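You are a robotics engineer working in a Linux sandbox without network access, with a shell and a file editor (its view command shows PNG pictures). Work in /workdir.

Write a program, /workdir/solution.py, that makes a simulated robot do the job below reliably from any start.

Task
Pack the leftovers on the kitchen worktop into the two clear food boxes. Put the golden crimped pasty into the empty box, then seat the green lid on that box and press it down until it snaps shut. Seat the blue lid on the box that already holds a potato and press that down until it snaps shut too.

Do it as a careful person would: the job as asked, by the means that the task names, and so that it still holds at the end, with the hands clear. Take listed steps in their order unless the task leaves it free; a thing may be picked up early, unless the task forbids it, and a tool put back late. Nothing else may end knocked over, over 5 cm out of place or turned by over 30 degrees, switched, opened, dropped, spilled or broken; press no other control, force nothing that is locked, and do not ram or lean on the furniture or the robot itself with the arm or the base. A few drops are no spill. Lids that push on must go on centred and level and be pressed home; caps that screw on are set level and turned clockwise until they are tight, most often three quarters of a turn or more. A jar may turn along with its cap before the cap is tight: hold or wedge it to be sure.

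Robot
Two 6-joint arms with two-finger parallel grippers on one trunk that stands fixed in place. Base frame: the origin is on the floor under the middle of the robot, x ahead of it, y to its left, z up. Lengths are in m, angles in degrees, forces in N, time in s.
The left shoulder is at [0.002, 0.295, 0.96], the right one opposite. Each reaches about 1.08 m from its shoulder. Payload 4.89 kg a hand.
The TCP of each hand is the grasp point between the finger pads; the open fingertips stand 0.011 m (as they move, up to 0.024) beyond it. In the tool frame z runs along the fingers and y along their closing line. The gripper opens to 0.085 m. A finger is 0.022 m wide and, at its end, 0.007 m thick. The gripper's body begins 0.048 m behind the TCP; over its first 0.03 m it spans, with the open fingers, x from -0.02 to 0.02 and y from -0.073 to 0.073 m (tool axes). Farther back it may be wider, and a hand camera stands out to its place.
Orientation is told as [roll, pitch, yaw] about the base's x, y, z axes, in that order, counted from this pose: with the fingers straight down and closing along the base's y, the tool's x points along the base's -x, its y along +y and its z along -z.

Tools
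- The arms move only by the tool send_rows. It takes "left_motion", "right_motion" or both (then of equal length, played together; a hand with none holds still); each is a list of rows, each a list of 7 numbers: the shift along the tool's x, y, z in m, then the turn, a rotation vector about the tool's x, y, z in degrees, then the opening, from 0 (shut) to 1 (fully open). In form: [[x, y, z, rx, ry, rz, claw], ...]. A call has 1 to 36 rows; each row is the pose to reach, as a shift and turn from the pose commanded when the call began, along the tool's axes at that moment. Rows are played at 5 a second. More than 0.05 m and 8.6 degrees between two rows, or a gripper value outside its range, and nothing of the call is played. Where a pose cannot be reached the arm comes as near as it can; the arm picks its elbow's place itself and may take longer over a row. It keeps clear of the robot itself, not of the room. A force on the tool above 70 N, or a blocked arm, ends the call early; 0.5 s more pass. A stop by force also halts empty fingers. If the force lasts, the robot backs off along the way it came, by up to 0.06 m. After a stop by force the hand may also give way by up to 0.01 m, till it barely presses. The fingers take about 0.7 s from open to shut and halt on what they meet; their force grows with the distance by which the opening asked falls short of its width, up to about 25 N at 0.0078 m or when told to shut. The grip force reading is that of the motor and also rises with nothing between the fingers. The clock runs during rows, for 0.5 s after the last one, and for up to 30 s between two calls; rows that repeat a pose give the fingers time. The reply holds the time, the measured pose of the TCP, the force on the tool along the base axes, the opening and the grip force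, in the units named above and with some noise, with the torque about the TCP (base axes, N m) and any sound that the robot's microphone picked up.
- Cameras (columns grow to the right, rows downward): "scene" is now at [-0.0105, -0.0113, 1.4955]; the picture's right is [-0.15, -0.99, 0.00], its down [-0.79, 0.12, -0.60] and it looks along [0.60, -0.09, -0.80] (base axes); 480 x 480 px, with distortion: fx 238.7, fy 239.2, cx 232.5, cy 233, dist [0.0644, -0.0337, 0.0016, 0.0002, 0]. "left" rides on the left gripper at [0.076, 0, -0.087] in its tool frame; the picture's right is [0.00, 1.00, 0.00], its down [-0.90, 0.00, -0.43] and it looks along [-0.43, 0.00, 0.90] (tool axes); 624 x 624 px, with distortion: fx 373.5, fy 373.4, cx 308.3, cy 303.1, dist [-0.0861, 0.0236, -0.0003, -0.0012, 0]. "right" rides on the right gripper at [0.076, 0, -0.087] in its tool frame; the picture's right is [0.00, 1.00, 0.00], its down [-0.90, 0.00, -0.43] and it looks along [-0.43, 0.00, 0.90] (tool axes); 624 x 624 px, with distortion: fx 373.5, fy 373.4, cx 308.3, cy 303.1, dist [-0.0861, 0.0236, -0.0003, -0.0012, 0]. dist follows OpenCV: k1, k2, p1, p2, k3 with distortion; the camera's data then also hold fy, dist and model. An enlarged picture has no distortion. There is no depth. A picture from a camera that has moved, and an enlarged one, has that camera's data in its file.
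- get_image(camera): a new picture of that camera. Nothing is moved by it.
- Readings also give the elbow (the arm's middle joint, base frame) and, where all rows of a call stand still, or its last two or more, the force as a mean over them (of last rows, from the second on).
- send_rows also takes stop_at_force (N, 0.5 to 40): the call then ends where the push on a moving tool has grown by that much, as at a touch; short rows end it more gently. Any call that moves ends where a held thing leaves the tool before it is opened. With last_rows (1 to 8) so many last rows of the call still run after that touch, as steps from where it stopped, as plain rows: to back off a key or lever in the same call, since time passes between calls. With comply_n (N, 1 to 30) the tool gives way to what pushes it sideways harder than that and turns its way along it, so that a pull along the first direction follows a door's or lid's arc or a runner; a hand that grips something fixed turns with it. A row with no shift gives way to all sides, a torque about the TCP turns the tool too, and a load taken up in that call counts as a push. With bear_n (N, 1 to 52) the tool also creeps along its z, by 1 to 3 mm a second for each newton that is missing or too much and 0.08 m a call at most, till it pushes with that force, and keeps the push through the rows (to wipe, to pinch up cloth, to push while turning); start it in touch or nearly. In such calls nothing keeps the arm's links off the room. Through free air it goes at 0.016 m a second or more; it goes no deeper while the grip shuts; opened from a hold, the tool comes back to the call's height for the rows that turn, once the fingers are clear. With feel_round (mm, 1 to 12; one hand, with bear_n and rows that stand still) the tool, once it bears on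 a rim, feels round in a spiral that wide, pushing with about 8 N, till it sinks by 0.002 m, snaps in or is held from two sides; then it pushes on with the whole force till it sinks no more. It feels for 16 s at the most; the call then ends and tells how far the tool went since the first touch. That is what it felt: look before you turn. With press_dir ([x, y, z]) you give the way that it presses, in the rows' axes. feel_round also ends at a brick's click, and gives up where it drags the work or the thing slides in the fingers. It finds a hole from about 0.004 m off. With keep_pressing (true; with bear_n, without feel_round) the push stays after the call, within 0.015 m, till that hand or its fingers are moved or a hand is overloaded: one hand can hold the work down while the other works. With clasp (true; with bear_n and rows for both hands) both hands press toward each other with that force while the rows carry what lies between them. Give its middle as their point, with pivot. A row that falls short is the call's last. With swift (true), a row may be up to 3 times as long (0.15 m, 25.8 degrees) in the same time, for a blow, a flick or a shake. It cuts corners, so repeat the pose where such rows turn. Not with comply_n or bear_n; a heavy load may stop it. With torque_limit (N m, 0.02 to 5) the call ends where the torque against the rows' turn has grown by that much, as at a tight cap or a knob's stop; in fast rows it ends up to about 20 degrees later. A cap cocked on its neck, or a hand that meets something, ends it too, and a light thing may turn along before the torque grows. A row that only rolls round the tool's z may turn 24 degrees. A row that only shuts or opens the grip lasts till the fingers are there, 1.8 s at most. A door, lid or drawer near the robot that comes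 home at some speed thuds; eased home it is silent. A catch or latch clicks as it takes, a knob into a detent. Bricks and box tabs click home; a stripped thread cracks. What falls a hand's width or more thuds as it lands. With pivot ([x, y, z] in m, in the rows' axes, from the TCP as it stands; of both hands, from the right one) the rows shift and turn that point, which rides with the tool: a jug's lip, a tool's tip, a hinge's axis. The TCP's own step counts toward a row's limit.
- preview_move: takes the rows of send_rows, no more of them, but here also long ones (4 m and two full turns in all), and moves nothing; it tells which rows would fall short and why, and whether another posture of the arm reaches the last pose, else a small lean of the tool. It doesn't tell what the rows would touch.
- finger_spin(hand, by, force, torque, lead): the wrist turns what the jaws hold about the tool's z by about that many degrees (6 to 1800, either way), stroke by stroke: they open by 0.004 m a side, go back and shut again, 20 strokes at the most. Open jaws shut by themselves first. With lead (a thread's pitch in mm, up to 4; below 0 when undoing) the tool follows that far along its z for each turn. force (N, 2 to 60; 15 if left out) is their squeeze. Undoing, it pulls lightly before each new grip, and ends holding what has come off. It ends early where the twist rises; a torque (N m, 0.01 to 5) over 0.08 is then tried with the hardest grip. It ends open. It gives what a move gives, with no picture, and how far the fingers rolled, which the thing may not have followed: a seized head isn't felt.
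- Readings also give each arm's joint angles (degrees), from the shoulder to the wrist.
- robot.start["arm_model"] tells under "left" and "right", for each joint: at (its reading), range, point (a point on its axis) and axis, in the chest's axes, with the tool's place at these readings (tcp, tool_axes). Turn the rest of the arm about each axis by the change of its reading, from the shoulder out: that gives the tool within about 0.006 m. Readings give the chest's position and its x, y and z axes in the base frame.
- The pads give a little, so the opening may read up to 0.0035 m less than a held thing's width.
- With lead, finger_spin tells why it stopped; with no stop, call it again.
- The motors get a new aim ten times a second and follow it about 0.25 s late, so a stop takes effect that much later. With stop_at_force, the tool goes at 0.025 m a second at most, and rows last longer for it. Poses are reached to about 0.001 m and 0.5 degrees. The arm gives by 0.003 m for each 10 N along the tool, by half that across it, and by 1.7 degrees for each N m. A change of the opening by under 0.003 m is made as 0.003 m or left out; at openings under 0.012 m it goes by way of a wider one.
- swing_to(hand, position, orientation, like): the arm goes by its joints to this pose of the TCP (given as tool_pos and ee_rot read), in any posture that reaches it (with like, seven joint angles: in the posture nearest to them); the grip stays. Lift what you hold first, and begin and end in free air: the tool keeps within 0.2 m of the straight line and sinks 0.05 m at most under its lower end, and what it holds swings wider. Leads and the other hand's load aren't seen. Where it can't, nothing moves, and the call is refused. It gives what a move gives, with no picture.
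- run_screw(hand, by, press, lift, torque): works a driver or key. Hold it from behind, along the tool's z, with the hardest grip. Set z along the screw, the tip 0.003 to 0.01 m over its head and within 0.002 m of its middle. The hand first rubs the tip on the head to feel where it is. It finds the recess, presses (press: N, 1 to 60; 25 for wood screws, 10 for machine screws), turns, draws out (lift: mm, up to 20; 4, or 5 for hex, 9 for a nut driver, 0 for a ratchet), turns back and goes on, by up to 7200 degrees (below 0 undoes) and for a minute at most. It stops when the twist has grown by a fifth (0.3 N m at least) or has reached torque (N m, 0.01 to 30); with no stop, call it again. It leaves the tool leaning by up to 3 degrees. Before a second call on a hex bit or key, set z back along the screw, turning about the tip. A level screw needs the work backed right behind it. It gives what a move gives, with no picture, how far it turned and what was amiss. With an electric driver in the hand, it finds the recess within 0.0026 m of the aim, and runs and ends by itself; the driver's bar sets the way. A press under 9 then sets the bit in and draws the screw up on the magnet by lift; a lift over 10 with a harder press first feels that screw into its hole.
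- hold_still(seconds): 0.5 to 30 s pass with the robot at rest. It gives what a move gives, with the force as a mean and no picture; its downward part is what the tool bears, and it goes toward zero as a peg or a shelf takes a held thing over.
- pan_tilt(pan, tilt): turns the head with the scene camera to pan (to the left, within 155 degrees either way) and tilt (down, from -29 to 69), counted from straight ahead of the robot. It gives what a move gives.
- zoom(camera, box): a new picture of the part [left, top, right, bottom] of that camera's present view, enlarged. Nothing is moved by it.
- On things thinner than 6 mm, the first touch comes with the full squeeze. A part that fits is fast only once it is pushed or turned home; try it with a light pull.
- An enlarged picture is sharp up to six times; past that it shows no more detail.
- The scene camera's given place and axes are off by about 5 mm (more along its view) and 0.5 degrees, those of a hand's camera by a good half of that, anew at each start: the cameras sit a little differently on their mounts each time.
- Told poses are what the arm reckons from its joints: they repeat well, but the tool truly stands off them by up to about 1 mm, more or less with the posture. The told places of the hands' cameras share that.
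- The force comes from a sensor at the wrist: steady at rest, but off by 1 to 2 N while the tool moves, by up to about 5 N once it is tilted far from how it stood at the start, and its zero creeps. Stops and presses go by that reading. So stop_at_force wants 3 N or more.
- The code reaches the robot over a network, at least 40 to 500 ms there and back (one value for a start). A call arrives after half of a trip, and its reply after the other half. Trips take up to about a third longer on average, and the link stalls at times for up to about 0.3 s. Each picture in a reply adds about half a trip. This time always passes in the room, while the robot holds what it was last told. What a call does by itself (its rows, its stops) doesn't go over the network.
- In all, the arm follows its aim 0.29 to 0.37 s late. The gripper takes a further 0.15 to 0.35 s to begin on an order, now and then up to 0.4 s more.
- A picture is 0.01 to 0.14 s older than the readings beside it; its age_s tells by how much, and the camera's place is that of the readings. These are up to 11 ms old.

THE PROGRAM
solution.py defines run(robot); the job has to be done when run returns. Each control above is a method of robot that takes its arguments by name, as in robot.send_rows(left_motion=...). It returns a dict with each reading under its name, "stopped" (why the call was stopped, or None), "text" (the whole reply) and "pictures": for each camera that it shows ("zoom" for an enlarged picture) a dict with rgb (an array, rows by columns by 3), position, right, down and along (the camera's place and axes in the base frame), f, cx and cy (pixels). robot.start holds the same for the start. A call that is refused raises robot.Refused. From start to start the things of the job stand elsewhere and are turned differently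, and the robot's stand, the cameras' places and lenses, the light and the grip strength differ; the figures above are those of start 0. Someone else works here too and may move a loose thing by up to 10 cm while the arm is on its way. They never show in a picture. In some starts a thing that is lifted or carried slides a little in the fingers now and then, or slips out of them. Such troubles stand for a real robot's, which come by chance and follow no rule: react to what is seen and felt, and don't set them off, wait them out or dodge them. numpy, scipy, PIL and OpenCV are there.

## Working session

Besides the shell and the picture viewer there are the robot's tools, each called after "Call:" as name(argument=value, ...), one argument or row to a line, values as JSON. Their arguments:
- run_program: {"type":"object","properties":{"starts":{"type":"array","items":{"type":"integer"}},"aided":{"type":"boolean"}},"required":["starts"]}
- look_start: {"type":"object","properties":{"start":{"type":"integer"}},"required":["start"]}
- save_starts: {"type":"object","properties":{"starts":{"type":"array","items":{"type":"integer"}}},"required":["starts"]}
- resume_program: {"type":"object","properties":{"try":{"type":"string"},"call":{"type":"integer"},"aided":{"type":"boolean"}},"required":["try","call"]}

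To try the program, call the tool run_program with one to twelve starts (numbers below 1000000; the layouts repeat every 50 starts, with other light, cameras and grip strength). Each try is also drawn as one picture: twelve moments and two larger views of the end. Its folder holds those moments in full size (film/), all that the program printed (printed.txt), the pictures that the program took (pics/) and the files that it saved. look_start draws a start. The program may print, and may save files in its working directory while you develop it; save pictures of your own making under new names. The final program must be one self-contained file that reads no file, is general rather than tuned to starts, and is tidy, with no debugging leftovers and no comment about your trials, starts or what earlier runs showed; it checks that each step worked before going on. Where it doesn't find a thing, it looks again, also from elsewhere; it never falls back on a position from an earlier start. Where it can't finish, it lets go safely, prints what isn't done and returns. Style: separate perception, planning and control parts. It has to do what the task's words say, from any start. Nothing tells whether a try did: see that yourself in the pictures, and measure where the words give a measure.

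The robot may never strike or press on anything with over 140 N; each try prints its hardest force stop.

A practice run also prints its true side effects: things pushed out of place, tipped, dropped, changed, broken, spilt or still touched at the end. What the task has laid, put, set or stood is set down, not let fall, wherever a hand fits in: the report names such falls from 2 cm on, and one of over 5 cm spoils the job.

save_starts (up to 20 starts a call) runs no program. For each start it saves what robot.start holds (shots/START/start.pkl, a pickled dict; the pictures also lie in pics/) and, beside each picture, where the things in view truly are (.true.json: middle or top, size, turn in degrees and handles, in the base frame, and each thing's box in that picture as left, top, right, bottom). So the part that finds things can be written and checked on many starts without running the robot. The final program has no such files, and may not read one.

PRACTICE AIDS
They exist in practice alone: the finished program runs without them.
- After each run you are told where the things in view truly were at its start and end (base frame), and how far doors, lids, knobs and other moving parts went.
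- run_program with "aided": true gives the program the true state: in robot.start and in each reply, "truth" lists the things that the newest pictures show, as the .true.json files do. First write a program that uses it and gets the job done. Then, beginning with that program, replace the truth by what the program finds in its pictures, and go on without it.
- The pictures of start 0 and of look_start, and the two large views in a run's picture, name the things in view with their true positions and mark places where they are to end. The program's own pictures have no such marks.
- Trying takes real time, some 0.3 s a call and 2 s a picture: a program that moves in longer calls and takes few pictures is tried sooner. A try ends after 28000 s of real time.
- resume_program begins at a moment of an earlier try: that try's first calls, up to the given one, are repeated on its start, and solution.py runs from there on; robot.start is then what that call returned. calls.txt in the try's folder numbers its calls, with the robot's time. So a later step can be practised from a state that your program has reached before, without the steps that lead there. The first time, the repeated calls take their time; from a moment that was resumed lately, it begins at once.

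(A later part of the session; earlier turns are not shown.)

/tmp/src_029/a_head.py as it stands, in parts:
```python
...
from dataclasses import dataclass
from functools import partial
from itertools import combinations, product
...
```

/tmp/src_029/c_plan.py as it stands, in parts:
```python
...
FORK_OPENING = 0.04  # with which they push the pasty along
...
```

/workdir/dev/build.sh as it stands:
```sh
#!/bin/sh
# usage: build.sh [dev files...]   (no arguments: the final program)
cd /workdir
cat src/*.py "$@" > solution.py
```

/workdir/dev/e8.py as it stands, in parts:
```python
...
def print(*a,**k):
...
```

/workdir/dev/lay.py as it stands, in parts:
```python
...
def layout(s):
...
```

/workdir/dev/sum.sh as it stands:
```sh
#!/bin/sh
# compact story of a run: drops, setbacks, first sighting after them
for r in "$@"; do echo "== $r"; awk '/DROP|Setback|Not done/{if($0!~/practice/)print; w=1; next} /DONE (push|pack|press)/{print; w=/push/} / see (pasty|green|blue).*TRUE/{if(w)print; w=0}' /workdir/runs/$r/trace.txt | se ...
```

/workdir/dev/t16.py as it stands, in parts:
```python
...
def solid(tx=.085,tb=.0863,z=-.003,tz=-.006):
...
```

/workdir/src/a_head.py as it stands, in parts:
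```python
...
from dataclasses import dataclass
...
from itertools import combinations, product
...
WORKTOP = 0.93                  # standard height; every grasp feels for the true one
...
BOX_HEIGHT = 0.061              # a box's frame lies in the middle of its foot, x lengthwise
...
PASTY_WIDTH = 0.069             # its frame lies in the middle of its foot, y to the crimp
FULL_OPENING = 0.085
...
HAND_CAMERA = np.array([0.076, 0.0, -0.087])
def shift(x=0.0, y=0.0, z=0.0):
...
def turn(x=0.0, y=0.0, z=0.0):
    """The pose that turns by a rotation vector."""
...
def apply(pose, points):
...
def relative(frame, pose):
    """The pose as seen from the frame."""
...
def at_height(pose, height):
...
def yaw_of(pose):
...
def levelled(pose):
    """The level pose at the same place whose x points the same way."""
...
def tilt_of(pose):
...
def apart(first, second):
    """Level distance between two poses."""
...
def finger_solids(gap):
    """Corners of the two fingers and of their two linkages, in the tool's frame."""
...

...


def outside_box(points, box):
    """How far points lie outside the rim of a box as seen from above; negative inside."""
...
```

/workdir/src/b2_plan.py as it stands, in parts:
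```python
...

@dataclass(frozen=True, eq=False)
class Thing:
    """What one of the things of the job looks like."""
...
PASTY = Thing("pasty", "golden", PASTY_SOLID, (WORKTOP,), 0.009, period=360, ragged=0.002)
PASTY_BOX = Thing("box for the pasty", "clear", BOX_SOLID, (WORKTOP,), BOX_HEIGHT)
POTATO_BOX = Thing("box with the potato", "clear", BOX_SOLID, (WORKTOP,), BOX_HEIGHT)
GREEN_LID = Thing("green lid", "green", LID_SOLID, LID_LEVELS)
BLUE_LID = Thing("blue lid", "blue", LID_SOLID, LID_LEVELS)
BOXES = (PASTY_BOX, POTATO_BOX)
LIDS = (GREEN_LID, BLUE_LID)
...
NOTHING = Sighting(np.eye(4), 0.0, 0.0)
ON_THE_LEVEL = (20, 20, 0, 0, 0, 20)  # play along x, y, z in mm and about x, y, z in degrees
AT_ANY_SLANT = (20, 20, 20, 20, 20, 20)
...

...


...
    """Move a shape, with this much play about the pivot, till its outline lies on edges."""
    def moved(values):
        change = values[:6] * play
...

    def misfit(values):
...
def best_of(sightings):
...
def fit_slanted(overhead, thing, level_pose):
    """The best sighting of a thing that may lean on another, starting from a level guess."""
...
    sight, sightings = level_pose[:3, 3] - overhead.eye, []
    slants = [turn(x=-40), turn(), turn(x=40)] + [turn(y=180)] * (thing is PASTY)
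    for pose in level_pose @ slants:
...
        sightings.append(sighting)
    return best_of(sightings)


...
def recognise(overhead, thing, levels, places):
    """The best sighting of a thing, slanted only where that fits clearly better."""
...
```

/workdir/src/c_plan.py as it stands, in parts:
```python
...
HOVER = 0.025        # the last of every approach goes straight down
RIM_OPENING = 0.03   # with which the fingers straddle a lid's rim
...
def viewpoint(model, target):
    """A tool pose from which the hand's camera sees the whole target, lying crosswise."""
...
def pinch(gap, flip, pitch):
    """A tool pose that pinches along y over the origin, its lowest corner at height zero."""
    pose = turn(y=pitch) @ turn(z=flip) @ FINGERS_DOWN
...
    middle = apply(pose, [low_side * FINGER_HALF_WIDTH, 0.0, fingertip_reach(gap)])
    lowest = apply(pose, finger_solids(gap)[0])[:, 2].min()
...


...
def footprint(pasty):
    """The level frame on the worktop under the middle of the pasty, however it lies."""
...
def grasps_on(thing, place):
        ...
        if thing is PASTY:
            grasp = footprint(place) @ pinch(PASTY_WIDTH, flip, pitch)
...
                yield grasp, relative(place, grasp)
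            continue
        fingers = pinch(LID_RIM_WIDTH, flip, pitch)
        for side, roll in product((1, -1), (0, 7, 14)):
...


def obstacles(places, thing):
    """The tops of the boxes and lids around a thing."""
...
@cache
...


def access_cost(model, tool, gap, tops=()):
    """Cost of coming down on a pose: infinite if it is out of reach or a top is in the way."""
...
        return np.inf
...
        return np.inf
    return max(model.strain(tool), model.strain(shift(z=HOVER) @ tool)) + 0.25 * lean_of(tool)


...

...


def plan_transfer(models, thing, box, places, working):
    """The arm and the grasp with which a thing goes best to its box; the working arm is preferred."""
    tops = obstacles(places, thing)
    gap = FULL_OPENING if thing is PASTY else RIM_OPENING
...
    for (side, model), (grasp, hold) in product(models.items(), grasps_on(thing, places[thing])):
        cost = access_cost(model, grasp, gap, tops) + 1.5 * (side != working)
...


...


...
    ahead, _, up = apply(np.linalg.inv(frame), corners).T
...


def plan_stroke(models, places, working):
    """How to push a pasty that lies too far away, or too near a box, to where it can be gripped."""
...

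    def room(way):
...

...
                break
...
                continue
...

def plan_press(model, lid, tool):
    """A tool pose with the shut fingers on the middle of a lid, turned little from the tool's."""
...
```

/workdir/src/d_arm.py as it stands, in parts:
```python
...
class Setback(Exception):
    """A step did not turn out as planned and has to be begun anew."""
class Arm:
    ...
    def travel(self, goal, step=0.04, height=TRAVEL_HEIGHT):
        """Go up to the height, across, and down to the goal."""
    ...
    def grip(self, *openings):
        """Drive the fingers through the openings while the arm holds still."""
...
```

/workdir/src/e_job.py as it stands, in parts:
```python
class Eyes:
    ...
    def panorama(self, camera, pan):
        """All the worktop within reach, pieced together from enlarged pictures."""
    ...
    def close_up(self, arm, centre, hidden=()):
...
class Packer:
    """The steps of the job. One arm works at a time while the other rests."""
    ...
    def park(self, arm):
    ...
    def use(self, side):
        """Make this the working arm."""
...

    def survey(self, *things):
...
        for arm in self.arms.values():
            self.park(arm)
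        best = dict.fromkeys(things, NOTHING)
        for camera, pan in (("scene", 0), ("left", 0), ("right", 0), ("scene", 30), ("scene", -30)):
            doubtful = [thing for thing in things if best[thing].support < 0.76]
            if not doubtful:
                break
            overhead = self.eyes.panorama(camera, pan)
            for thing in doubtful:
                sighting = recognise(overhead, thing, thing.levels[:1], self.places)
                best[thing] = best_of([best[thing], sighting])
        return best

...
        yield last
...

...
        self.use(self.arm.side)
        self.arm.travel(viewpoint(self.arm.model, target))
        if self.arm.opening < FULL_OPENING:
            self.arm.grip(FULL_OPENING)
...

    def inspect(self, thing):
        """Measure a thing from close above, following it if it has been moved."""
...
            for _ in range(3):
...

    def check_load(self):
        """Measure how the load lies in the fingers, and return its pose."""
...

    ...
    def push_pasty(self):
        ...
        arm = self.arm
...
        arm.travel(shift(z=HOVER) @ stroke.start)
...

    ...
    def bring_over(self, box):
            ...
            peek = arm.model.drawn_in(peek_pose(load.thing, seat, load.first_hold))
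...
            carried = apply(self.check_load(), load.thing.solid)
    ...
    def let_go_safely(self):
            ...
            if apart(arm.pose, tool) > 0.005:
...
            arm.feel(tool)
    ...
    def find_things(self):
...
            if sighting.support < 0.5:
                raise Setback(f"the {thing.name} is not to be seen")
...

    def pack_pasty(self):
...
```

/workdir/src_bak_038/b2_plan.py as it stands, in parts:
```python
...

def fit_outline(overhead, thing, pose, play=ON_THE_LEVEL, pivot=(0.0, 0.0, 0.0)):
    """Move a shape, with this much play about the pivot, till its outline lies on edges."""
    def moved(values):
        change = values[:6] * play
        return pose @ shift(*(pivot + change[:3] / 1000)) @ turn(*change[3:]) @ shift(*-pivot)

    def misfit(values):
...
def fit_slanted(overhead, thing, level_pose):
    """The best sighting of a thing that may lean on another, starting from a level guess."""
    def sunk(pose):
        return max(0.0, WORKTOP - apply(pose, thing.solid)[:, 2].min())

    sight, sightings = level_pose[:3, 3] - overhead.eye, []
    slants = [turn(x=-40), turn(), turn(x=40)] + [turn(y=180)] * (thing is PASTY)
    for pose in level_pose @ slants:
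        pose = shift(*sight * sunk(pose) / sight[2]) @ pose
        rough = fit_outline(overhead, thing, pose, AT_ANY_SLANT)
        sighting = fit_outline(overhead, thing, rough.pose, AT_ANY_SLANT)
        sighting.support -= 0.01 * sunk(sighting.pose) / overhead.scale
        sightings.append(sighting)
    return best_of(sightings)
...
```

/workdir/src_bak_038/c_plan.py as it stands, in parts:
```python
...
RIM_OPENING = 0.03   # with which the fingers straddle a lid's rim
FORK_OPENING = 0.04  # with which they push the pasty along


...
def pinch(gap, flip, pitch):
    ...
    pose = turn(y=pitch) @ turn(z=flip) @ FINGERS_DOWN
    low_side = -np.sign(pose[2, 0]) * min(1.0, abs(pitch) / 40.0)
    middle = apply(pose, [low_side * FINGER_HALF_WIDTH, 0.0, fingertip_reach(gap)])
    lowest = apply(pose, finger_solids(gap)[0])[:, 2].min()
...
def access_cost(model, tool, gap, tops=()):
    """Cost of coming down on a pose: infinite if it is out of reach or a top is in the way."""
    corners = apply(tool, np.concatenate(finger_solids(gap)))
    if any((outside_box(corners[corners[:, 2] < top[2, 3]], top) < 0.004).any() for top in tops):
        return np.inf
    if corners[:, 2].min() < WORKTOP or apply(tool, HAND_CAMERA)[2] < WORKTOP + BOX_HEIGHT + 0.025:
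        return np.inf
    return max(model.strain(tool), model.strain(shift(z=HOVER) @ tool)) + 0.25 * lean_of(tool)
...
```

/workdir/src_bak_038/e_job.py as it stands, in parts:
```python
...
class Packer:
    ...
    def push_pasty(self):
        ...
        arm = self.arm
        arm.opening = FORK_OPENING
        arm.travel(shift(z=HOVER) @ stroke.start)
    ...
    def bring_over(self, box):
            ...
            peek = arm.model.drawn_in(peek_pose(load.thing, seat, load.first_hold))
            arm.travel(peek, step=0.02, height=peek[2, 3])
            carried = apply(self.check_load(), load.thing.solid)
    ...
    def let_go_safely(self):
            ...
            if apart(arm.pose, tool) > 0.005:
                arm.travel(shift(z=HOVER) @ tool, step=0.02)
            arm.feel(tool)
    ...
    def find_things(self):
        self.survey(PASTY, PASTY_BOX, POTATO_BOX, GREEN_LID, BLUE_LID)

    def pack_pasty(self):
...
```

```bash
cd /workdir && cp -r src src_bak_038 && python3 - <<'EOF'
import re
def sub(path, old, new):
    s=open(path).read()
    assert s.count(old)==1, (path, old, s.count(old))
    open(path,'w').write(s.replace(old,new))

# geometry
sub('src/a_head.py','''def outside_box(points, box):''','''def filled(corners):
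    """The corners of a convex body together with the midpoints between them."""
    return ((corners[:, None] + corners) / 2).reshape(-1, 3)


def outside_box(points, box):''')

# perception
sub('src/b2_plan.py','''def fit_outline(overhead, thing, pose, play=ON_THE_LEVEL, pivot=(0.0, 0.0, 0.0)):
    """Move a shape, with this much play about the pivot, till its outline lies on edges."""
    def moved(values):
        change = values[:6] * play
        return pose @ shift(*(pivot + change[:3] / 1000)) @ turn(*change[3:]) @ shift(*-pivot)
''','''def sunk(thing, pose):
    """How deep a thing's lowest corner would lie under the worktop."""
    return WORKTOP - apply(pose, thing.solid)[:, 2].min()


def fit_outline(overhead, thing, pose, play=ON_THE_LEVEL, pivot=(0.0, 0.0, 0.0), grounded=False):
    """Move a shape, with this much play about the pivot, till its outline lies on edges."""
    def moved(values):
        change = values[:6] * play
        there = pose @ shift(*(pivot + change[:3] / 1000)) @ turn(*change[3:]) @ shift(*-pivot)
        return shift(z=sunk(thing, there)) @ there if grounded else there
''')
sub('src/b2_plan.py','''    def sunk(pose):
        return max(0.0, WORKTOP - apply(pose, thing.solid)[:, 2].min())

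    sight, sightings = level_pose[:3, 3] - overhead.eye, []
    slants = [turn(x=-40), turn(), turn(x=40)] + [turn(y=180)] * (thing is PASTY)
    for pose in level_pose @ slants:
        pose = shift(*sight * sunk(pose) / sight[2]) @ pose
        rough = fit_outline(overhead, thing, pose, AT_ANY_SLANT)
        sighting = fit_outline(overhead, thing, rough.pose, AT_ANY_SLANT)
        sighting.support -= 0.01 * sunk(sighting.pose) / overhead.scale
''','''    fit = partial(fit_outline, overhead, thing, play=AT_ANY_SLANT, grounded=thing is PASTY)
    sight, sightings = level_pose[:3, 3] - overhead.eye, []
    slants = [turn(x=-40), turn(), turn(x=40)] + [turn(y=180)] * (thing is PASTY)
    for pose in level_pose @ slants:
        rough = fit(shift(*sight * max(0.0, sunk(thing, pose)) / sight[2]) @ pose)
        sighting = fit(rough.pose)
        sighting.support -= 0.01 * max(0.0, sunk(thing, sighting.pose)) / overhead.scale
''')

# planning
sub('src/c_plan.py','''FORK_OPENING = 0.04  # with which they push the pasty along
''','')
sub('src/c_plan.py','''    low_side = -np.sign(pose[2, 0]) * min(1.0, abs(pitch) / 40.0)
''','''    low_side = -np.clip(1.5 * pose[2, 0], -1.0, 1.0)
''')
sub('src/c_plan.py','''            grasp = footprint(place) @ pinch(PASTY_WIDTH, flip, pitch)
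            yield grasp, relative(place, grasp)
            continue
''','''            grasp = footprint(place) @ pinch(PASTY_WIDTH, flip, pitch)
            if not 35.0 < tilt_of(place) < 145.0:
                yield grasp, relative(place, grasp)
            continue
''')
sub('src/c_plan.py','''    corners = apply(tool, np.concatenate(finger_solids(gap)))
    if any((outside_box(corners[corners[:, 2] < top[2, 3]], top) < 0.004).any() for top in tops):
        return np.inf
    if corners[:, 2].min() < WORKTOP or apply(tool, HAND_CAMERA)[2] < WORKTOP + BOX_HEIGHT + 0.025:
''','''    hand = apply(tool, finger_points(gap))
    if any((outside_box(hand[hand[:, 2] < top[2, 3]], top) < 0.004).any() for top in tops):
        return np.inf
    if hand[:, 2].min() < WORKTOP or apply(tool, HAND_CAMERA)[2] < WORKTOP + BOX_HEIGHT + 0.025:
''')
sub('src/c_plan.py','''def access_cost(model''','''@cache
def finger_points(gap):
    return np.unique(np.concatenate([filled(solid) for solid in finger_solids(gap)]), axis=0)


def access_cost(model''')
sub('src/a_head.py','from functools import partial','from functools import cache, partial')
sub('src/c_plan.py','''    gap = FULL_OPENING if thing is PASTY else RIM_OPENING
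    options = []
''','''    gap = FULL_OPENING if thing is PASTY else RIM_OPENING
    options = [Transfer()]
''')
s=open('src/c_plan.py').read()
a=s.index('@dataclass\nclass Transfer'); b=s.index('def plan_transfer')
s=s[:a]+'''class Transfer(NamedTuple):
    cost: float = np.inf
    side: str = ""
    grasp: np.ndarray = None
    hold: np.ndarray = None


'''+s[b:]
a=s.index('@dataclass\nclass Stroke'); b=s.index('def plan_press')
s=s[:a]+'''class Stroke(NamedTuple):
    cost: float = np.inf
    side: str = ""
    opening: float = 0.0
    start: np.ndarray = None
    end: np.ndarray = None


def stances(frame, corners):
    """Ways to stand behind a body to push it along the frame's x, with their openings and costs.
    Spread fingers keep it on course; shut ones, edge on, pass closer by a box."""
    ahead, _, up = apply(np.linalg.inv(frame), corners).T
    spread = product([0.04], (0, 180), [0.0], [0.0])
    shut = product([0.0], (90, -90), (0.0, -0.01, 0.01, -0.02, 0.02), [10.0])
    for (opening, flip, aside, cost), pitch in product([*spread, *shut], range(-20, 41, 10)):
        fingers = pinch(opening, flip, pitch)
        front, _, height = apply(fingers, finger_points(opening)).T[..., None]
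        behind = (front - ahead)[height < up + 0.003].max() + 0.006
        yield frame @ shift(-behind, aside) @ fingers, opening, cost + 200.0 * abs(aside)


def plan_stroke(models, places, working):
    """How to push a pasty that lies too far away, or too near a box, to where it can be gripped."""
    flat, tops = footprint(places[PASTY]), obstacles(places, PASTY)
    corners = apply(places[PASTY], PASTY.solid)
    body = filled(corners[cv2.convexHull(np.float32(corners[:, :2]), returnPoints=False)[:, 0]])

    def room(way):
        return min(outside_box(body + way, top).min() for top in tops)

    options = [Stroke()]
    for heading in yaw_of(places[PASTY_BOX]) + np.arange(0, 360, 15):
        frame = shift(*flat[:2, 3], WORKTOP + 0.004) @ turn(z=heading)
        for distance in (0.03, 0.06, 0.09, 0.12):
            ways = np.outer(np.linspace(0.0, distance, 5), frame[:3, 0])
            if min(map(room, ways)) < min(0.005, room(0.0) - 0.002):
                break
            pushed = {**places, PASTY: shift(*ways[-1]) @ flat}
            then = plan_transfer(models, PASTY, PASTY_BOX, pushed, working).cost + 30.0 * distance
            if then >= min(option.cost for option in options):
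                continue
            for side, (start, opening, cost) in product(models, stances(frame, corners)):
                cost += then + max(access_cost(models[side], shift(*way) @ start, opening, tops)
                                   for way in ways)
                end = shift(*(distance + 0.012) * frame[:3, 0]) @ start
                options.append(Stroke(cost, side, opening, start, end))
    return min(options, key=lambda option: option.cost)


'''+s[b:]
open('src/c_plan.py','w').write(s)

sub('src/e_job.py','arm.opening = FORK_OPENING','arm.opening = stroke.opening')
s=open('src/e_job.py').read()
a=s.index('    def survey(self'); b=s.index('    def check_load')
s=s[:a]+'''    def survey(self, *things):
        """Sight things from afar, from further places as long as one of them is doubtful."""
        for arm in self.arms.values():
            self.park(arm)
        best = dict.fromkeys(things, NOTHING)
        for camera, pan in (("scene", 0), ("left", 0), ("right", 0), ("scene", 30), ("scene", -30)):
            doubtful = [thing for thing in things if best[thing].support < 0.76]
            if not doubtful:
                break
            overhead = self.eyes.panorama(camera, pan)
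            for thing in doubtful:
                sighting = recognise(overhead, thing, thing.levels[:1], self.places)
                best[thing] = best_of([best[thing], sighting])
        return best

    def likely_places(self, thing):
        """Where to look for a thing, in turn: at its last place and round about that, where it
        seems to be from afar, and where the boxes would hide it."""
        last = self.places[thing]
        yield last
        for angle in (0, 120, 240):
            yield levelled(last) @ turn(z=angle) @ shift(y=0.05)
        sighting = self.survey(thing)[thing]
        if sighting.support > 0.5:
            yield sighting.pose
        for box in BOXES:
            yield shift(x=0.1) @ at_height(self.places[box], thing.levels[0])

    def look_at(self, thing, place):
        target = levelled(place @ shift(z=thing.widest))
        self.use(self.arm.side)
        self.arm.travel(viewpoint(self.arm.model, target))
        if self.arm.opening < FULL_OPENING:
            self.arm.grip(FULL_OPENING)
        return self.eyes.close_up(self.arm, target[:3, 3])

    def inspect(self, thing):
        """Measure a thing from close above, following it if it has been moved."""
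        for expected in self.likely_places(thing):
            for _ in range(3):
                overhead = self.look_at(thing, expected)
                sighting = recognise(overhead, thing, thing.levels, self.places)
                if not sighting.convincing:
                    break
                if sighting.visible > 0.9 or apart(sighting.pose, expected) < 0.003:
                    self.places[thing] = sighting.pose
                    return overhead
                expected = sighting.pose
        raise Setback(f"the {thing.name} is not to be found")

'''+s[b:]
s=s.replace('''        self.survey(PASTY, PASTY_BOX, POTATO_BOX, GREEN_LID, BLUE_LID)
''','''        sightings = self.survey(PASTY, *BOXES, *LIDS)
        for thing, sighting in sightings.items():
            if sighting.support < 0.5:
                raise Setback(f"the {thing.name} is not to be seen")
        self.places = {thing: sighting.pose for thing, sighting in sightings.items()}
''')
s=s.replace("arm.travel(peek, step=0.02, height=peek[2, 3])","arm.travel(peek, height=peek[2, 3])")
s=s.replace("arm.travel(shift(z=HOVER) @ tool, step=0.02)","arm.travel(shift(z=HOVER) @ tool)")
open('src/e_job.py','w').write(s)
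EOF
dev/build.sh; cat dev/lay.py; python3 --version; for r in 035_start8 035_start9 035_start10 034_start6; do grep -E "see (pasty|box for)" runs/$r/trace.txt | tail -2 | cut -c1-200; done
```

```text
from load import *
from util import truth,room
def layout(s):
    T=truth(s); st=pickle.load(open(f'/workdir/shots/{s}/start.pkl','rb'))
    ms={k:ArmModel(st['arm_model'][k],st['chest position']) for k in('left','right')}
    pa=[true_pose(t) for t in T if t['name']=='pasty']; bs=[true_pose(t) for t in T if t['name']=='food box']; ls=[true_pose(t) for t in T if t['name']=='lid']
    P={}
    if pa: P[PASTY]=at_height(pa[0],WORKTOP)
    if len(bs)==2:
        P[PASTY_BOX],P[POTATO_BOX]=bs; R=bs[1]@turn(z=90)
        P[GREEN_LID]=R@shift(-.011,-.34,LID_HEIGHT)@turn(z=90); P[BLUE_LID]=R@shift(.01,.17,LID_HEIGHT)@turn(z=90)
        for l in ls:
            k=GREEN_LID if relative(R,l)[1,3]<0 else BLUE_LID; P[k]=at_height(l,WORKTOP+LID_HEIGHT)
    else: R=None
    return ms,P,R,st
if __name__=='__main__':
  import time
  for s in range(35):
    ms,P,R,st=layout(s); o='%2d '%s; w='right'; t0=time.time()
    for k,b in ((PASTY,PASTY_BOX),(GREEN_LID,PASTY_BOX),(BLUE_LID,POTATO_BOX)):
        t=plan_transfer(ms,k,b,P,w); w=t.side; c,seat=best_seat(ms[w],k,t.hold,b,P)
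        pk=relative(R,peek_pose(k,seat,t.hold)@np.linalg.inv(t.hold))
        o+='| %s %4.1f l%2.0f/%2.0f turn%4.0f z%.2f pk(%5.2f %5.2f)'%(t.side[0],t.cost,lean_of(t.hold),lean_of(t.grasp),yaw_of(relative(P[k],seat)),ms[w].posture(t.grasp).height,*pk[:2,3])
        if k is PASTY and np.isinf(t.cost):
            k=plan_stroke(ms,P,w); print('   stroke',k.side,k.cost,lean_of(k.start),ms[k.side].posture(k.start),k.end[:2,3]-k.start[:2,3])
    print(o,'%.1fs'%(time.time()-t0))
Python 3.13.15
[94] see box for the pasty 0.96/1.00 [0.6978 -0.2140 0.9300 y171.3 t0.0] TRUE [0.698, -0.215, 0.96] y-9.0 t0 [0.93, 0.991]
[96] see pasty 0.92/1.00 [0.7968 -0.2351 0.9618 y-135.1 t62.3] TRUE [0.818, -0.238, 0.966] y-117.0 t51 [0.907, 1.025]
[88] see box for the pasty 0.89/1.00 [0.5625 -0.0606 0.9300 y92.9 t0.0] TRUE [0.563, -0.06, 0.96] y-87.0 t0 [0.93, 0.991]
[90] see pasty 0.83/1.00 [0.6200 -0.0374 0.9595 y-56.4 t65.9] TRUE [0.64, -0.037, 0.967] y-73.0 t60 [0.908, 1.026]
[93] see box for the pasty 0.94/1.00 [0.7777 -0.1270 0.9300 y113.2 t0.0] TRUE [0.778, -0.127, 0.96] y-67.0 t0 [0.93, 0.991]
[95] see pasty 0.92/1.00 [0.7738 -0.0158 0.9300 y-27.5 t0.0] TRUE [0.775, -0.015, 0.947] y-28.0 t0 [0.93, 0.965]
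[589] see pasty 0.56/1.00 [0.7119 0.3911 0.9300 y54.9 t0.0] TRUE [0.731, 0.032, 0.964] y48.0 t57 [0.914, 1.014]
[593] see pasty 0.68/1.00 [0.7595 0.0240 0.9300 y-170.5 t0.0] TRUE [0.731, 0.032, 0.964] y48.0 t57 [0.914, 1.014]
```

```bash
cd /workdir && cat dev/load.py | head -40; cat > dev/t20.py <<'EOF'
from load import *
from lay import layout
import time,sys
rng=np.random.default_rng(1); n=dict(grip=0,fork=0,blade=0,none=0)
for s in range(int(sys.argv[1]),int(sys.argv[2])):
    ms,P,R,st=layout(s); box=P[PASTY_BOX]; home=P[PASTY]
    for k in range(4):
        d=home[:2,3]-box[:2,3]; a=np.arctan2(d[1],d[0])+rng.normal()*.4; d=np.array([np.cos(a),np.sin(a)])
        yaw=yaw_of(box)+rng.choice([0,180])+rng.normal()*20; want=rng.uniform(-.008,.02)
        for r in np.arange(.25,0,-.002):
            p=shift(*(box[:2,3]+r*d),WORKTOP)@turn(z=yaw)
            if outside_box(filled(apply(p,PASTY.solid[19:38])),box).min()<want: break
        Q={**P,PASTY:p}
        if min(outside_box(filled(apply(p,PASTY.solid[19:38])),t).min() for t in obstacles(Q,PASTY))<-.01: continue
        t0=time.time()
        if np.isfinite(plan_transfer(ms,PASTY,PASTY_BOX,Q,'right').cost): n['grip']+=1; continue
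        k=plan_stroke(ms,Q,'right'); r=relative(box,p)
        kind='none' if np.isinf(k.cost) else 'fork' if k.opening else 'blade'; n[kind]+=1
        if kind=='none' or time.time()-t0>8: print(s,kind,np.round(r[:2,3],3),round(yaw_of(r)),np.round(p[:2,3],2),'%.1fs'%(time.time()-t0))
print(n)
EOF
cd dev && (python3 t20.py 0 17 & python3 t20.py 17 35; wait)
```

```text
import sys,json,glob,os,pickle
import numpy as np, cv2
sys.path.insert(0,'/workdir/dev')
from util import load_pic
from montage import montage
np.set_printoptions(precision=2,suppress=True,linewidth=160)
for f in sorted(glob.glob('/workdir/src/[a-c]*.py')): exec(compile(open(f).read(),f,'exec'))
def true_pose(t):
    z={'pasty':t['centre'][2]-0.0175,'food box':0.93,'lid':t['centre'][2]+0.0085}[t['name']]
    return shift(t['centre'][0],t['centre'][1],z)@turn(z=t['yaw'])
def run_pics(d):
    M=json.load(open(d+'/meta.json')); F=[f for f in sorted(glob.glob(d+'/pics/*.png')) if not os.path.basename(f).startswith('000')]
    assert len(M)==len(F),(d,len(M),len(F))
    for m,f in zip(M,F): m['file']=f
    return M
def err(p,t,period=180):
    r=relative(t,p); return '(%5.1f %5.1f %5.1f)'%(r[0,3]*1e3,r[1,3]*1e3,(yaw_of(r)+period/2)%period-period/2)
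def draw(o,items,im=None):
    im=np.clip(o.rgb*170,0,255).astype(np.uint8).copy() if im is None else im
    for kind,pose in items:
        px=o.project(apply(pose,silhouette(o,kind,pose,100)[0]))
        for u,v in px: cv2.circle(im,(int(round(u)),int(round(v))),1,(255,0,0),-1)
    return im
def tool_of(m):
    r=m['reading']; c=m['cam']; p=shift(*r[c+'_tool_pos']); p[:3,:3]=Rotation.from_euler('xyz',r[c+'_ee_rot'],degrees=True).as_matrix(); return p@FINGERS_DOWN, r[c+'_finger_gap']
def mounts(M):
    return {c:mount_correction([View.of(load_pic(m['file'])) for m in [m for m in M if m['kind']==c][:4]]) for c in('left','right') if any(m['kind']==c for m in M)}
def rel(a,b):
    r=relative(a,b); return '(%.1f %.1f %.1f mm; %.1f %.1f %.1f deg)'%(*(r[:3,3]*1e3),*rotation_vector(r))
def grid(ims,n,out='view/m.png'):
    ims=list(ims); ims+=[ims[0]*0]*(-len(ims)%n); cv2.imwrite(out,np.vstack([np.hstack(ims[i:i+n]) for i in range(0,len(ims),n)])[:,:,::-1])
33 none [0.06 0.08] -175 [0.59 0.09] 2.2s
{'grip': 35, 'fork': 8, 'blade': 28, 'none': 1}
13 none [-0.02  0.08] 126 [ 0.95 -0.13] 2.0s
{'grip': 21, 'fork': 11, 'blade': 35, 'none': 1}
```

```bash
cd /workdir && cat > dev/e10.py <<'EOF'


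# ---- dev: only the pasty
Packer.close_box=lambda *a:None
EOF
dev/build.sh dev/rec.py dev/trace.py dev/e8.py dev/e10.py; python3 -c "import solution"
```

```text
(no output)
```

Call:
run_program(
  starts=[6,8,9,10,11,12],
  aided=true,
)

```text
start 6: the program ran to its end; ended at 447 s after 173 calls; force stops 0; side effects: none; picture: runs/038_start6/film.png
truly, at the start (base frame, m): pasty middle [0.667, 0.193, 0.947], turned 66.0 degrees; food box middle [0.778, -0.051, 0.96], turned -85.0 degrees; food box middle [0.508, 0.165, 0.96], turned -91.0 degrees; baking potato middle [0.508, 0.165, 0.959], turned -91.0 degrees; lid middle [0.494, -0.175, 0.948], turned -91.0 degrees; lid middle [0.52, 0.335, 0.948], turned -91.0 degrees
truly, at the end (base frame, m): pasty middle [0.79, -0.056, 0.963], turned 84.0 degrees; food box middle [0.795, -0.057, 0.96], turned -91.0 degrees; food box middle [0.508, 0.165, 0.96], turned -91.0 degrees; third cooker-side wall cupboard cupboard door middle [0.747, -0.195, 1.678], turned to 0.0 degrees (shut 0.0, open 94.0)
truly, parts that move: third cooker-side wall cupboard cupboard door turns from 0 (shut) to 94 (open) degrees: 0 at the start, 0 to 0 on the way, 0 at the end; top north units drawer slides from 0 (shut) to 475 (open) mm: 0 at the start, 0 to 0 on the way, 0 at the end; dial turns from 0 (shut) to 355 (open) degrees: 0 at the start, 0 to 0 on the way, 0 at the end; second north units drawer slides from 0 (shut) to 475 (open) mm: 0 at the start, 0 to 0 on the way, 0 at the end; pressure cooker stop button slides from 0 (shut) to 3 (open) mm: -0 at the start, -0 to -0 on the way, -0 at the end; third north units drawer slides from 0 (shut) to 475 (open) mm: 0 at the start, 0 to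 0 on the way, 0 at the end

start 8: the program ran to its end; ended at 355 s after 159 calls; force stops 0; side effects: food box was pushed out of place; picture: runs/038_start8/film.png
truly, at the start (base frame, m): pasty middle [0.889, -0.242, 0.947], turned -114.0 degrees; food box middle [0.712, -0.218, 0.96], turned -7.0 degrees; food box middle [0.496, 0.035, 0.96], turned -96.0 degrees; lid middle [0.452, -0.302, 0.948], turned -96.0 degrees; baking potato middle [0.496, 0.035, 0.959], turned -96.0 degrees; saucepan lid middle [0.628, -0.519, 1.045], turned -156.0 degrees; lid middle [0.522, 0.203, 0.948], turned -96.0 degrees; saucepan middle [0.553, -0.553, 0.979], turned -156.0 degrees
truly, at the end (base frame, m): pasty middle [0.673, -0.184, 0.951], turned 10.0 degrees; food box middle [0.669, -0.186, 0.96], turned 5.0 degrees; food box middle [0.496, 0.035, 0.96], turned -96.0 degrees; third cooker-side wall cupboard cupboard door middle [0.703, -0.344, 1.678], turned to 0.0 degrees (shut 0.0, open 94.0)
truly, parts that move: third cooker-side wall cupboard cupboard door turns from 0 (shut) to 94 (open) degrees: 0 at the start, 0 to 0 on the way, 0 at the end; top north units drawer slides from 0 (shut) to 475 (open) mm: 0 at the start, 0 to 0 on the way, 0 at the end; dial turns from 0 (shut) to 355 (open) degrees: 0 at the start, 0 to 0 on the way, 0 at the end; second north units drawer slides from 0 (shut) to 475 (open) mm: 0 at the start, 0 to 0 on the way, 0 at the end

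start 9: the program ran to its end; ended at 668 s after 290 calls; force stops 0; side effects: none; picture: runs/038_start9/film.png
truly, at the start (base frame, m): pasty middle [0.728, -0.03, 0.947], turned -42.0 degrees; food box middle [0.571, -0.06, 0.96], turned -89.0 degrees; food box middle [0.498, 0.119, 0.96], turned -89.0 degrees; baking potato middle [0.498, 0.119, 0.959], turned -89.0 degrees; lid middle [0.494, -0.221, 0.948], turned -89.0 degrees; lid middle [0.505, 0.289, 0.948], turned -89.0 degrees
truly, at the end (base frame, m): pasty middle [0.655, 0.073, 0.946], turned -40.0 degrees; food box middle [0.557, -0.065, 0.96], turned -82.0 degrees; food box middle [0.498, 0.119, 0.96], turned -89.0 degrees; third cooker-side wall cupboard cupboard door middle [0.748, -0.234, 1.678], turned to 0.0 degrees (shut 0.0, open 94.0)
truly, parts that move: third cooker-side wall cupboard cupboard door turns from 0 (shut) to 94 (open) degrees: 0 at the start, 0 to 0 on the way, 0 at the end; top north units drawer slides from 0 (shut) to 475 (open) mm: 0 at the start, 0 to 0 on the way, 0 at the end; dial turns from 0 (shut) to 355 (open) degrees: 0 at the start, 0 to 0 on the way, 0 at the end; second north units drawer slides from 0 (shut) to 475 (open) mm: 0 at the start, 0 to 0 on the way, 0 at the end; third north units drawer slides from 0 (shut) to 475 (open) mm: 0 at the start, 0 to 0 on the way, 0 at the end
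Not done: put the pasty into the empty box
Not done: shut that box with the green lid
Not done: shut the other with the blue lid

start 10: the program ran to its end; ended at 934 s after 370 calls; force stops 0; side effects: food box was pushed out of place; picture: runs/038_start10/film.png
truly, at the start (base frame, m): pasty middle [0.709, 0.126, 0.947], turned 25.0 degrees; food box middle [0.775, -0.117, 0.96], turned -65.0 degrees; food box middle [0.518, 0.136, 0.96], turned -86.0 degrees; baking potato middle [0.518, 0.136, 0.959], turned -86.0 degrees; lid middle [0.529, -0.204, 0.948], turned -86.0 degrees; lid middle [0.517, 0.306, 0.948], turned -86.0 degrees
truly, at the end (base frame, m): pasty middle [0.767, -0.125, 1.008], turned -9.0 degrees; food box middle [0.765, -0.175, 0.96], turned -39.0 degrees; food box middle [0.518, 0.136, 0.96], turned -86.0 degrees
truly, parts that move: top north units drawer slides from 0 (shut) to 475 (open) mm: 0 at the start, 0 to 0 on the way, 0 at the end; dial turns from 0 (shut) to 355 (open) degrees: 0 at the start, 0 to 0 on the way, 0 at the end; second north units drawer slides from 0 (shut) to 475 (open) mm: 0 at the start, 0 to 0 on the way, 0 at the end; third north units drawer slides from 0 (shut) to 475 (open) mm: 0 at the start, 0 to 0 on the way, 0 at the end
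Not done: put the pasty into the empty box
Not done: shut that box with the green lid
Not done: shut the other with the blue lid

start 11: the program ran to its end; ended at 129 s after 59 calls; force stops 0; side effects: none; picture: runs/038_start11/film.png
truly, at the start (base frame, m): pasty middle [0.665, 0.068, 0.947], turned -64.0 degrees; food box middle [0.7, -0.143, 0.96], turned 175.0 degrees; food box middle [0.493, 0.14, 0.96], turned -92.0 degrees; baking potato middle [0.493, 0.14, 0.959], turned -92.0 degrees; lid middle [0.472, -0.2, 0.948], turned -92.0 degrees; lid middle [0.509, 0.309, 0.948], turned -92.0 degrees
truly, at the end (base frame, m): pasty middle [0.697, -0.141, 0.955], turned 2.0 degrees; food box middle [0.698, -0.136, 0.96], turned 176.0 degrees; food box middle [0.493, 0.14, 0.96], turned -92.0 degrees; third cooker-side wall cupboard cupboard door middle [0.725, -0.225, 1.678], turned to 0.0 degrees (shut 0.0, open 94.0); second cooker-side wall cupboard cupboard door middle [0.736, 0.12, 1.678], turned to 0.0 degrees (shut 0.0, open 94.0)
truly, parts that move: second cooker-side wall cupboard cupboard door turns from 0 (shut) to 94 (open) degrees: 0 at the start, 0 to 0 on the way, 0 at the end; third cooker-side wall cupboard cupboard door turns from 0 (shut) to 94 (open) degrees: 0 at the start, 0 to 0 on the way, 0 at the end; top north units drawer slides from 0 (shut) to 475 (open) mm: 0 at the start, 0 to 0 on the way, 0 at the end; dial turns from 0 (shut) to 355 (open) degrees: 0 at the start, 0 to 0 on the way, 0 at the end; second north units drawer slides from 0 (shut) to 475 (open) mm: 0 at the start, 0 to 0 on the way, 0 at the end; third north units drawer slides from 0 (shut) to 475 (open) mm: 0 at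 the start, 0 to 0 on the way, 0 at the end

start 12: the program ran to its end; ended at 397 s after 159 calls; force stops 0; side effects: pasty broken; food box was pushed out of place; picture: runs/038_start12/film.png
truly, at the start (base frame, m): pasty middle [0.771, 0.072, 0.947], turned -174.0 degrees; food box middle [0.747, -0.213, 0.96], turned -31.0 degrees; food box middle [0.531, 0.094, 0.96], turned -93.0 degrees; lid middle [0.502, -0.245, 0.948], turned -93.0 degrees; baking potato middle [0.531, 0.094, 0.959], turned -93.0 degrees; lid middle [0.551, 0.263, 0.948], turned -93.0 degrees; saucepan lid middle [0.688, -0.454, 1.045], turned -153.0 degrees
truly, at the end (base frame, m): pasty middle [0.708, -0.291, 0.95], turned 160.0 degrees; food box middle [0.707, -0.293, 0.96], turned -22.0 degrees; food box middle [0.531, 0.094, 0.96], turned -93.0 degrees
truly, parts that move: top north units drawer slides from 0 (shut) to 475 (open) mm: 0 at the start, 0 to 0 on the way, 0 at the end; dial turns from 0 (shut) to 355 (open) degrees: 0 at the start, 0 to 0 on the way, 0 at the end; second north units drawer slides from 0 (shut) to 475 (open) mm: 0 at the start, 0 to 0 on the way, 0 at the end; third north units drawer slides from 0 (shut) to 475 (open) mm: 0 at the start, 0 to 0 on the way, 0 at the end
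```

```bash
cd /workdir && N=28 dev/sum.sh 038_start6 038_start8 038_start9 038_start10 038_start11 038_start12
```

```text
== 038_start6
[32]  13 (right hand): the held thing left the tool
[39] see pasty 0.88/1.00 [0.9300 y78.2 t0.0] TRUE [0.697, 0.104, 0.947] y78.0 t0
[55] DROP golden edge distance -0.006
[72] see pasty 0.89/1.00 [0.9719 y39.7 t69.6] TRUE [0.703, -0.022, 0.974] y60.0 t64
[87] DONE push_pasty right lean 0
[90] see pasty 0.81/0.83 [0.9300 y25.8 t0.0] TRUE [0.74, 0.071, 0.947] y26.0 t0
[100] DONE push_pasty left lean 0
[103] see pasty 0.95/1.00 [0.9300 y18.7 t0.0] TRUE [0.693, 0.05, 0.947] y18.0 t0
[119] DROP golden edge distance 0.010
[126] see pasty 0.94/1.00 [0.9638 y11.3 t65.2] TRUE [0.743, 0.047, 0.967] y27.0 t57
[132] DONE push_pasty left lean 0
[135] see pasty 0.97/1.00 [0.9300 y-14.9 t0.0] TRUE [0.774, 0.069, 0.947] y-15.0 t0
[140] DONE push_pasty left lean 10
[143] see pasty 0.91/1.00 [0.9300 y-14.8 t0.0] TRUE [0.749, 0.074, 0.947] y-15.0 t0
[171] DONE pack_pasty right lean 0
== 038_start8
[40] DROP golden edge distance 0.040
[47] see pasty 0.91/1.00 [0.9300 y-106.1 t0.0] TRUE [0.798, -0.246, 0.947] y-106.0 t0
[52] DONE push_pasty right lean 0
[55] see pasty 0.85/1.00 [0.9300 y-98.1 t0.0] TRUE [0.8, -0.299, 0.947] y-99.0 t0
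[69] DROP golden edge distance 0.028
[76] see pasty 0.92/1.00 [0.9300 y-127.7 t0.0] TRUE [0.76, -0.238, 0.947] y-128.0 t0
[81] DONE push_pasty right lean 0
[84] see pasty 0.78/1.00 [0.9300 y-124.1 t0.0] TRUE [0.736, -0.284, 0.947] y-125.0 t0
[98] DROP golden edge distance 0.010
[105] see pasty 0.96/1.00 [0.9437 y55.7 t24.3] TRUE [0.726, -0.267, 0.946] y-129.0 t174
[118]  7 (right hand): the held thing left the tool
[125] see pasty 0.95/1.00 [0.9673 y117.6 t178.9] TRUE [0.729, -0.268, 0.946] y-130.0 t174
[130] DONE push_pasty right lean 0
[133] see pasty 0.97/1.00 [0.9683 y134.5 t156.7] TRUE [0.697, -0.302, 0.946] y-138.0 t174
[153] the arm brushed against something
[157] DONE pack_pasty right lean 0
== 038_start9
[35] DROP golden edge distance 0.038
[42] see pasty 0.87/1.00 [0.9300 y-85.0 t0.0] TRUE [0.64, -0.021, 0.947] y-85.0 t0
[54] DONE push_pasty right lean 0
[57] see pasty 0.91/1.00 [0.9300 y-85.5 t0.0] TRUE [0.619, 0.054, 0.947] y-85.0 t0
[67]  7 (right hand): the held thing left the tool
[74] see pasty 0.89/1.00 [0.9300 y-86.3 t0.0] TRUE [0.621, 0.053, 0.947] y-86.0 t0
[85]  6 (right hand): the held thing left the tool
[101] see pasty 0.88/1.00 [0.9300 y-70.2 t0.0] TRUE [0.612, 0.062, 0.947] y-70.0 t0
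[113] DROP golden edge distance 0.032
[120] see pasty 0.92/1.00 [0.9411 y135.6 t21.4] TRUE [0.66, 0.079, 0.946] y-47.0 t174
[133] the pasty has slipped
[141] see pasty 0.97/1.00 [0.9492 y137.7 t30.7] TRUE [0.662, 0.081, 0.946] y-46.0 t174
[153] the pasty has slipped
[161] see pasty 0.98/1.00 [0.9479 y138.7 t28.6] TRUE [0.661, 0.079, 0.946] y-45.0 t174
[175] the pasty has slipped
[183] see pasty 0.97/1.00 [0.9487 y139.1 t29.8] TRUE [0.66, 0.077, 0.946] y-45.0 t174
[199] the pasty has slipped
[207] see pasty 0.96/1.00 [0.9466 y140.1 t26.5] TRUE [0.659, 0.075, 0.946] y-44.0 t174
[222] the pasty has slipped
[230] see pasty 0.95/1.00 [0.9462 y139.8 t26.0] TRUE [0.658, 0.074, 0.946] y-44.0 t174
[242] the pasty has slipped
[250] see pasty 0.95/1.00 [0.9455 y137.4 t26.4] TRUE [0.658, 0.076, 0.946] y-39.0 t174
[262] the pasty has slipped
[270] see pasty 0.97/1.00 [0.9503 y136.1 t32.8] TRUE [0.657, 0.075, 0.946] y-40.0 t174
[285] the pasty has slipped
[290] PRINT Not done: put the pasty into the empty box
[290] PRINT Not done: shut that box with the green lid
[290] PRINT Not done: shut the other with the blue lid
== 038_start10
[33] DROP golden edge distance -0.013
[40] see pasty 0.58/1.00 [0.9834 y-51.4 t55.7] TRUE [0.764, -0.044, 1.008] y-45.0 t0
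[63] the pasty is not to be found
[68] see pasty 0.41/1.00 [0.9300 y-45.5 t0.0] TRUE [0.764, -0.044, 1.008] y-45.0 t0
[77] DONE push_pasty right lean 10
[80] see pasty 0.66/1.00 [0.9833 y-32.0 t65.9] TRUE [0.736, -0.047, 1.008] y-42.0 t0
[100] DONE push_pasty left lean 0
[103] see pasty 0.96/1.00 [0.9300 y-6.4 t0.0] TRUE [0.757, -0.045, 0.947] y-5.0 t0
[103] the pasty can neither be gripped nor pushed where it lies
[113] see pasty 0.88/1.00 [0.9300 y-5.8 t0.0] TRUE [0.757, -0.045, 0.947] y-5.0 t0
[125] DONE push_pasty right lean 1
[128] see pasty 0.91/1.00 [0.9300 y-0.7 t0.0] TRUE [0.682, 0.001, 0.947] y-1.0 t0
[142] DROP golden edge distance -0.009
[150] see pasty 0.78/1.00 [0.9300 y14.8 t0.0] TRUE [0.731, -0.073, 0.947] y15.0 t0
[158] DONE push_pasty left lean 0
[161] see pasty 0.94/1.00 [0.9300 y24.7 t0.0] TRUE [0.773, -0.05, 0.947] y25.0 t0
[180] DROP golden edge distance -0.008
[187] see pasty 0.53/1.00 [0.9726 y-7.1 t47.8] TRUE [0.767, -0.125, 1.008] y-9.0 t0
[208] the pasty is not to be found
[213] see pasty 0.43/1.00 [0.9300 y-9.5 t0.0] TRUE [0.767, -0.125, 1.008] y-9.0 t0
[234] the pasty is not to be found
[239] see pasty 0.54/1.00 [0.9727 y-7.5 t48.3] TRUE [0.767, -0.125, 1.008] y-9.0 t0
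[260] the pasty is not to be found
[265] see pasty 0.42/1.00 [0.9300 y-9.1 t0.0] TRUE [0.767, -0.125, 1.008] y-9.0 t0
[286] the pasty is not to be found
[291] see pasty 0.53/1.00 [0.9789 y-2.5 t52.4] TRUE [0.767, -0.125, 1.008] y-9.0 t0
[314] the pasty is not to be found
[319] see pasty 0.40/1.00 [0.9300 y-9.5 t0.0] TRUE [0.767, -0.125, 1.008] y-9.0 t0
== 038_start11
[24] the fingers did not come down where they should
[30] see pasty 0.55/0.56 [0.9300 y-62.5 t0.0] TRUE [0.628, -0.006, 0.947] y-63.0 t0
[52] DROP golden edge distance -0.013
[57] DONE pack_pasty right lean 0
== 038_start12
[35] DROP golden edge distance 0.033
[42] see pasty 0.76/1.00 [0.9300 y156.9 t0.0] TRUE [0.73, -0.187, 0.947] y157.0 t0
[52] DONE push_pasty right lean 0
[55] see pasty 0.98/1.00 [0.9300 y164.0 t0.0] TRUE [0.666, -0.139, 0.947] y164.0 t0
[71] DROP golden edge distance -0.000
[77] see pasty 0.95/1.00 [0.9347 y-12.2 t10.2] TRUE [0.708, -0.135, 0.946] y169.0 t174
[95] DROP golden edge distance 0.007
[102] see pasty 0.93/1.00 [0.9360 y-25.3 t13.1] TRUE [0.715, -0.208, 0.946] y159.0 t174
[107] DONE push_pasty right lean 0
[110] see pasty 0.86/1.00 [0.9300 y-13.0 t0.0] TRUE [0.644, -0.196, 0.946] y167.0 t174
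[115] DONE push_pasty right lean 0
[118] see pasty 0.96/1.00 [0.9346 y-25.4 t10.5] TRUE [0.666, -0.156, 0.946] y154.0 t174
[157] DONE pack_pasty right lean 0
```

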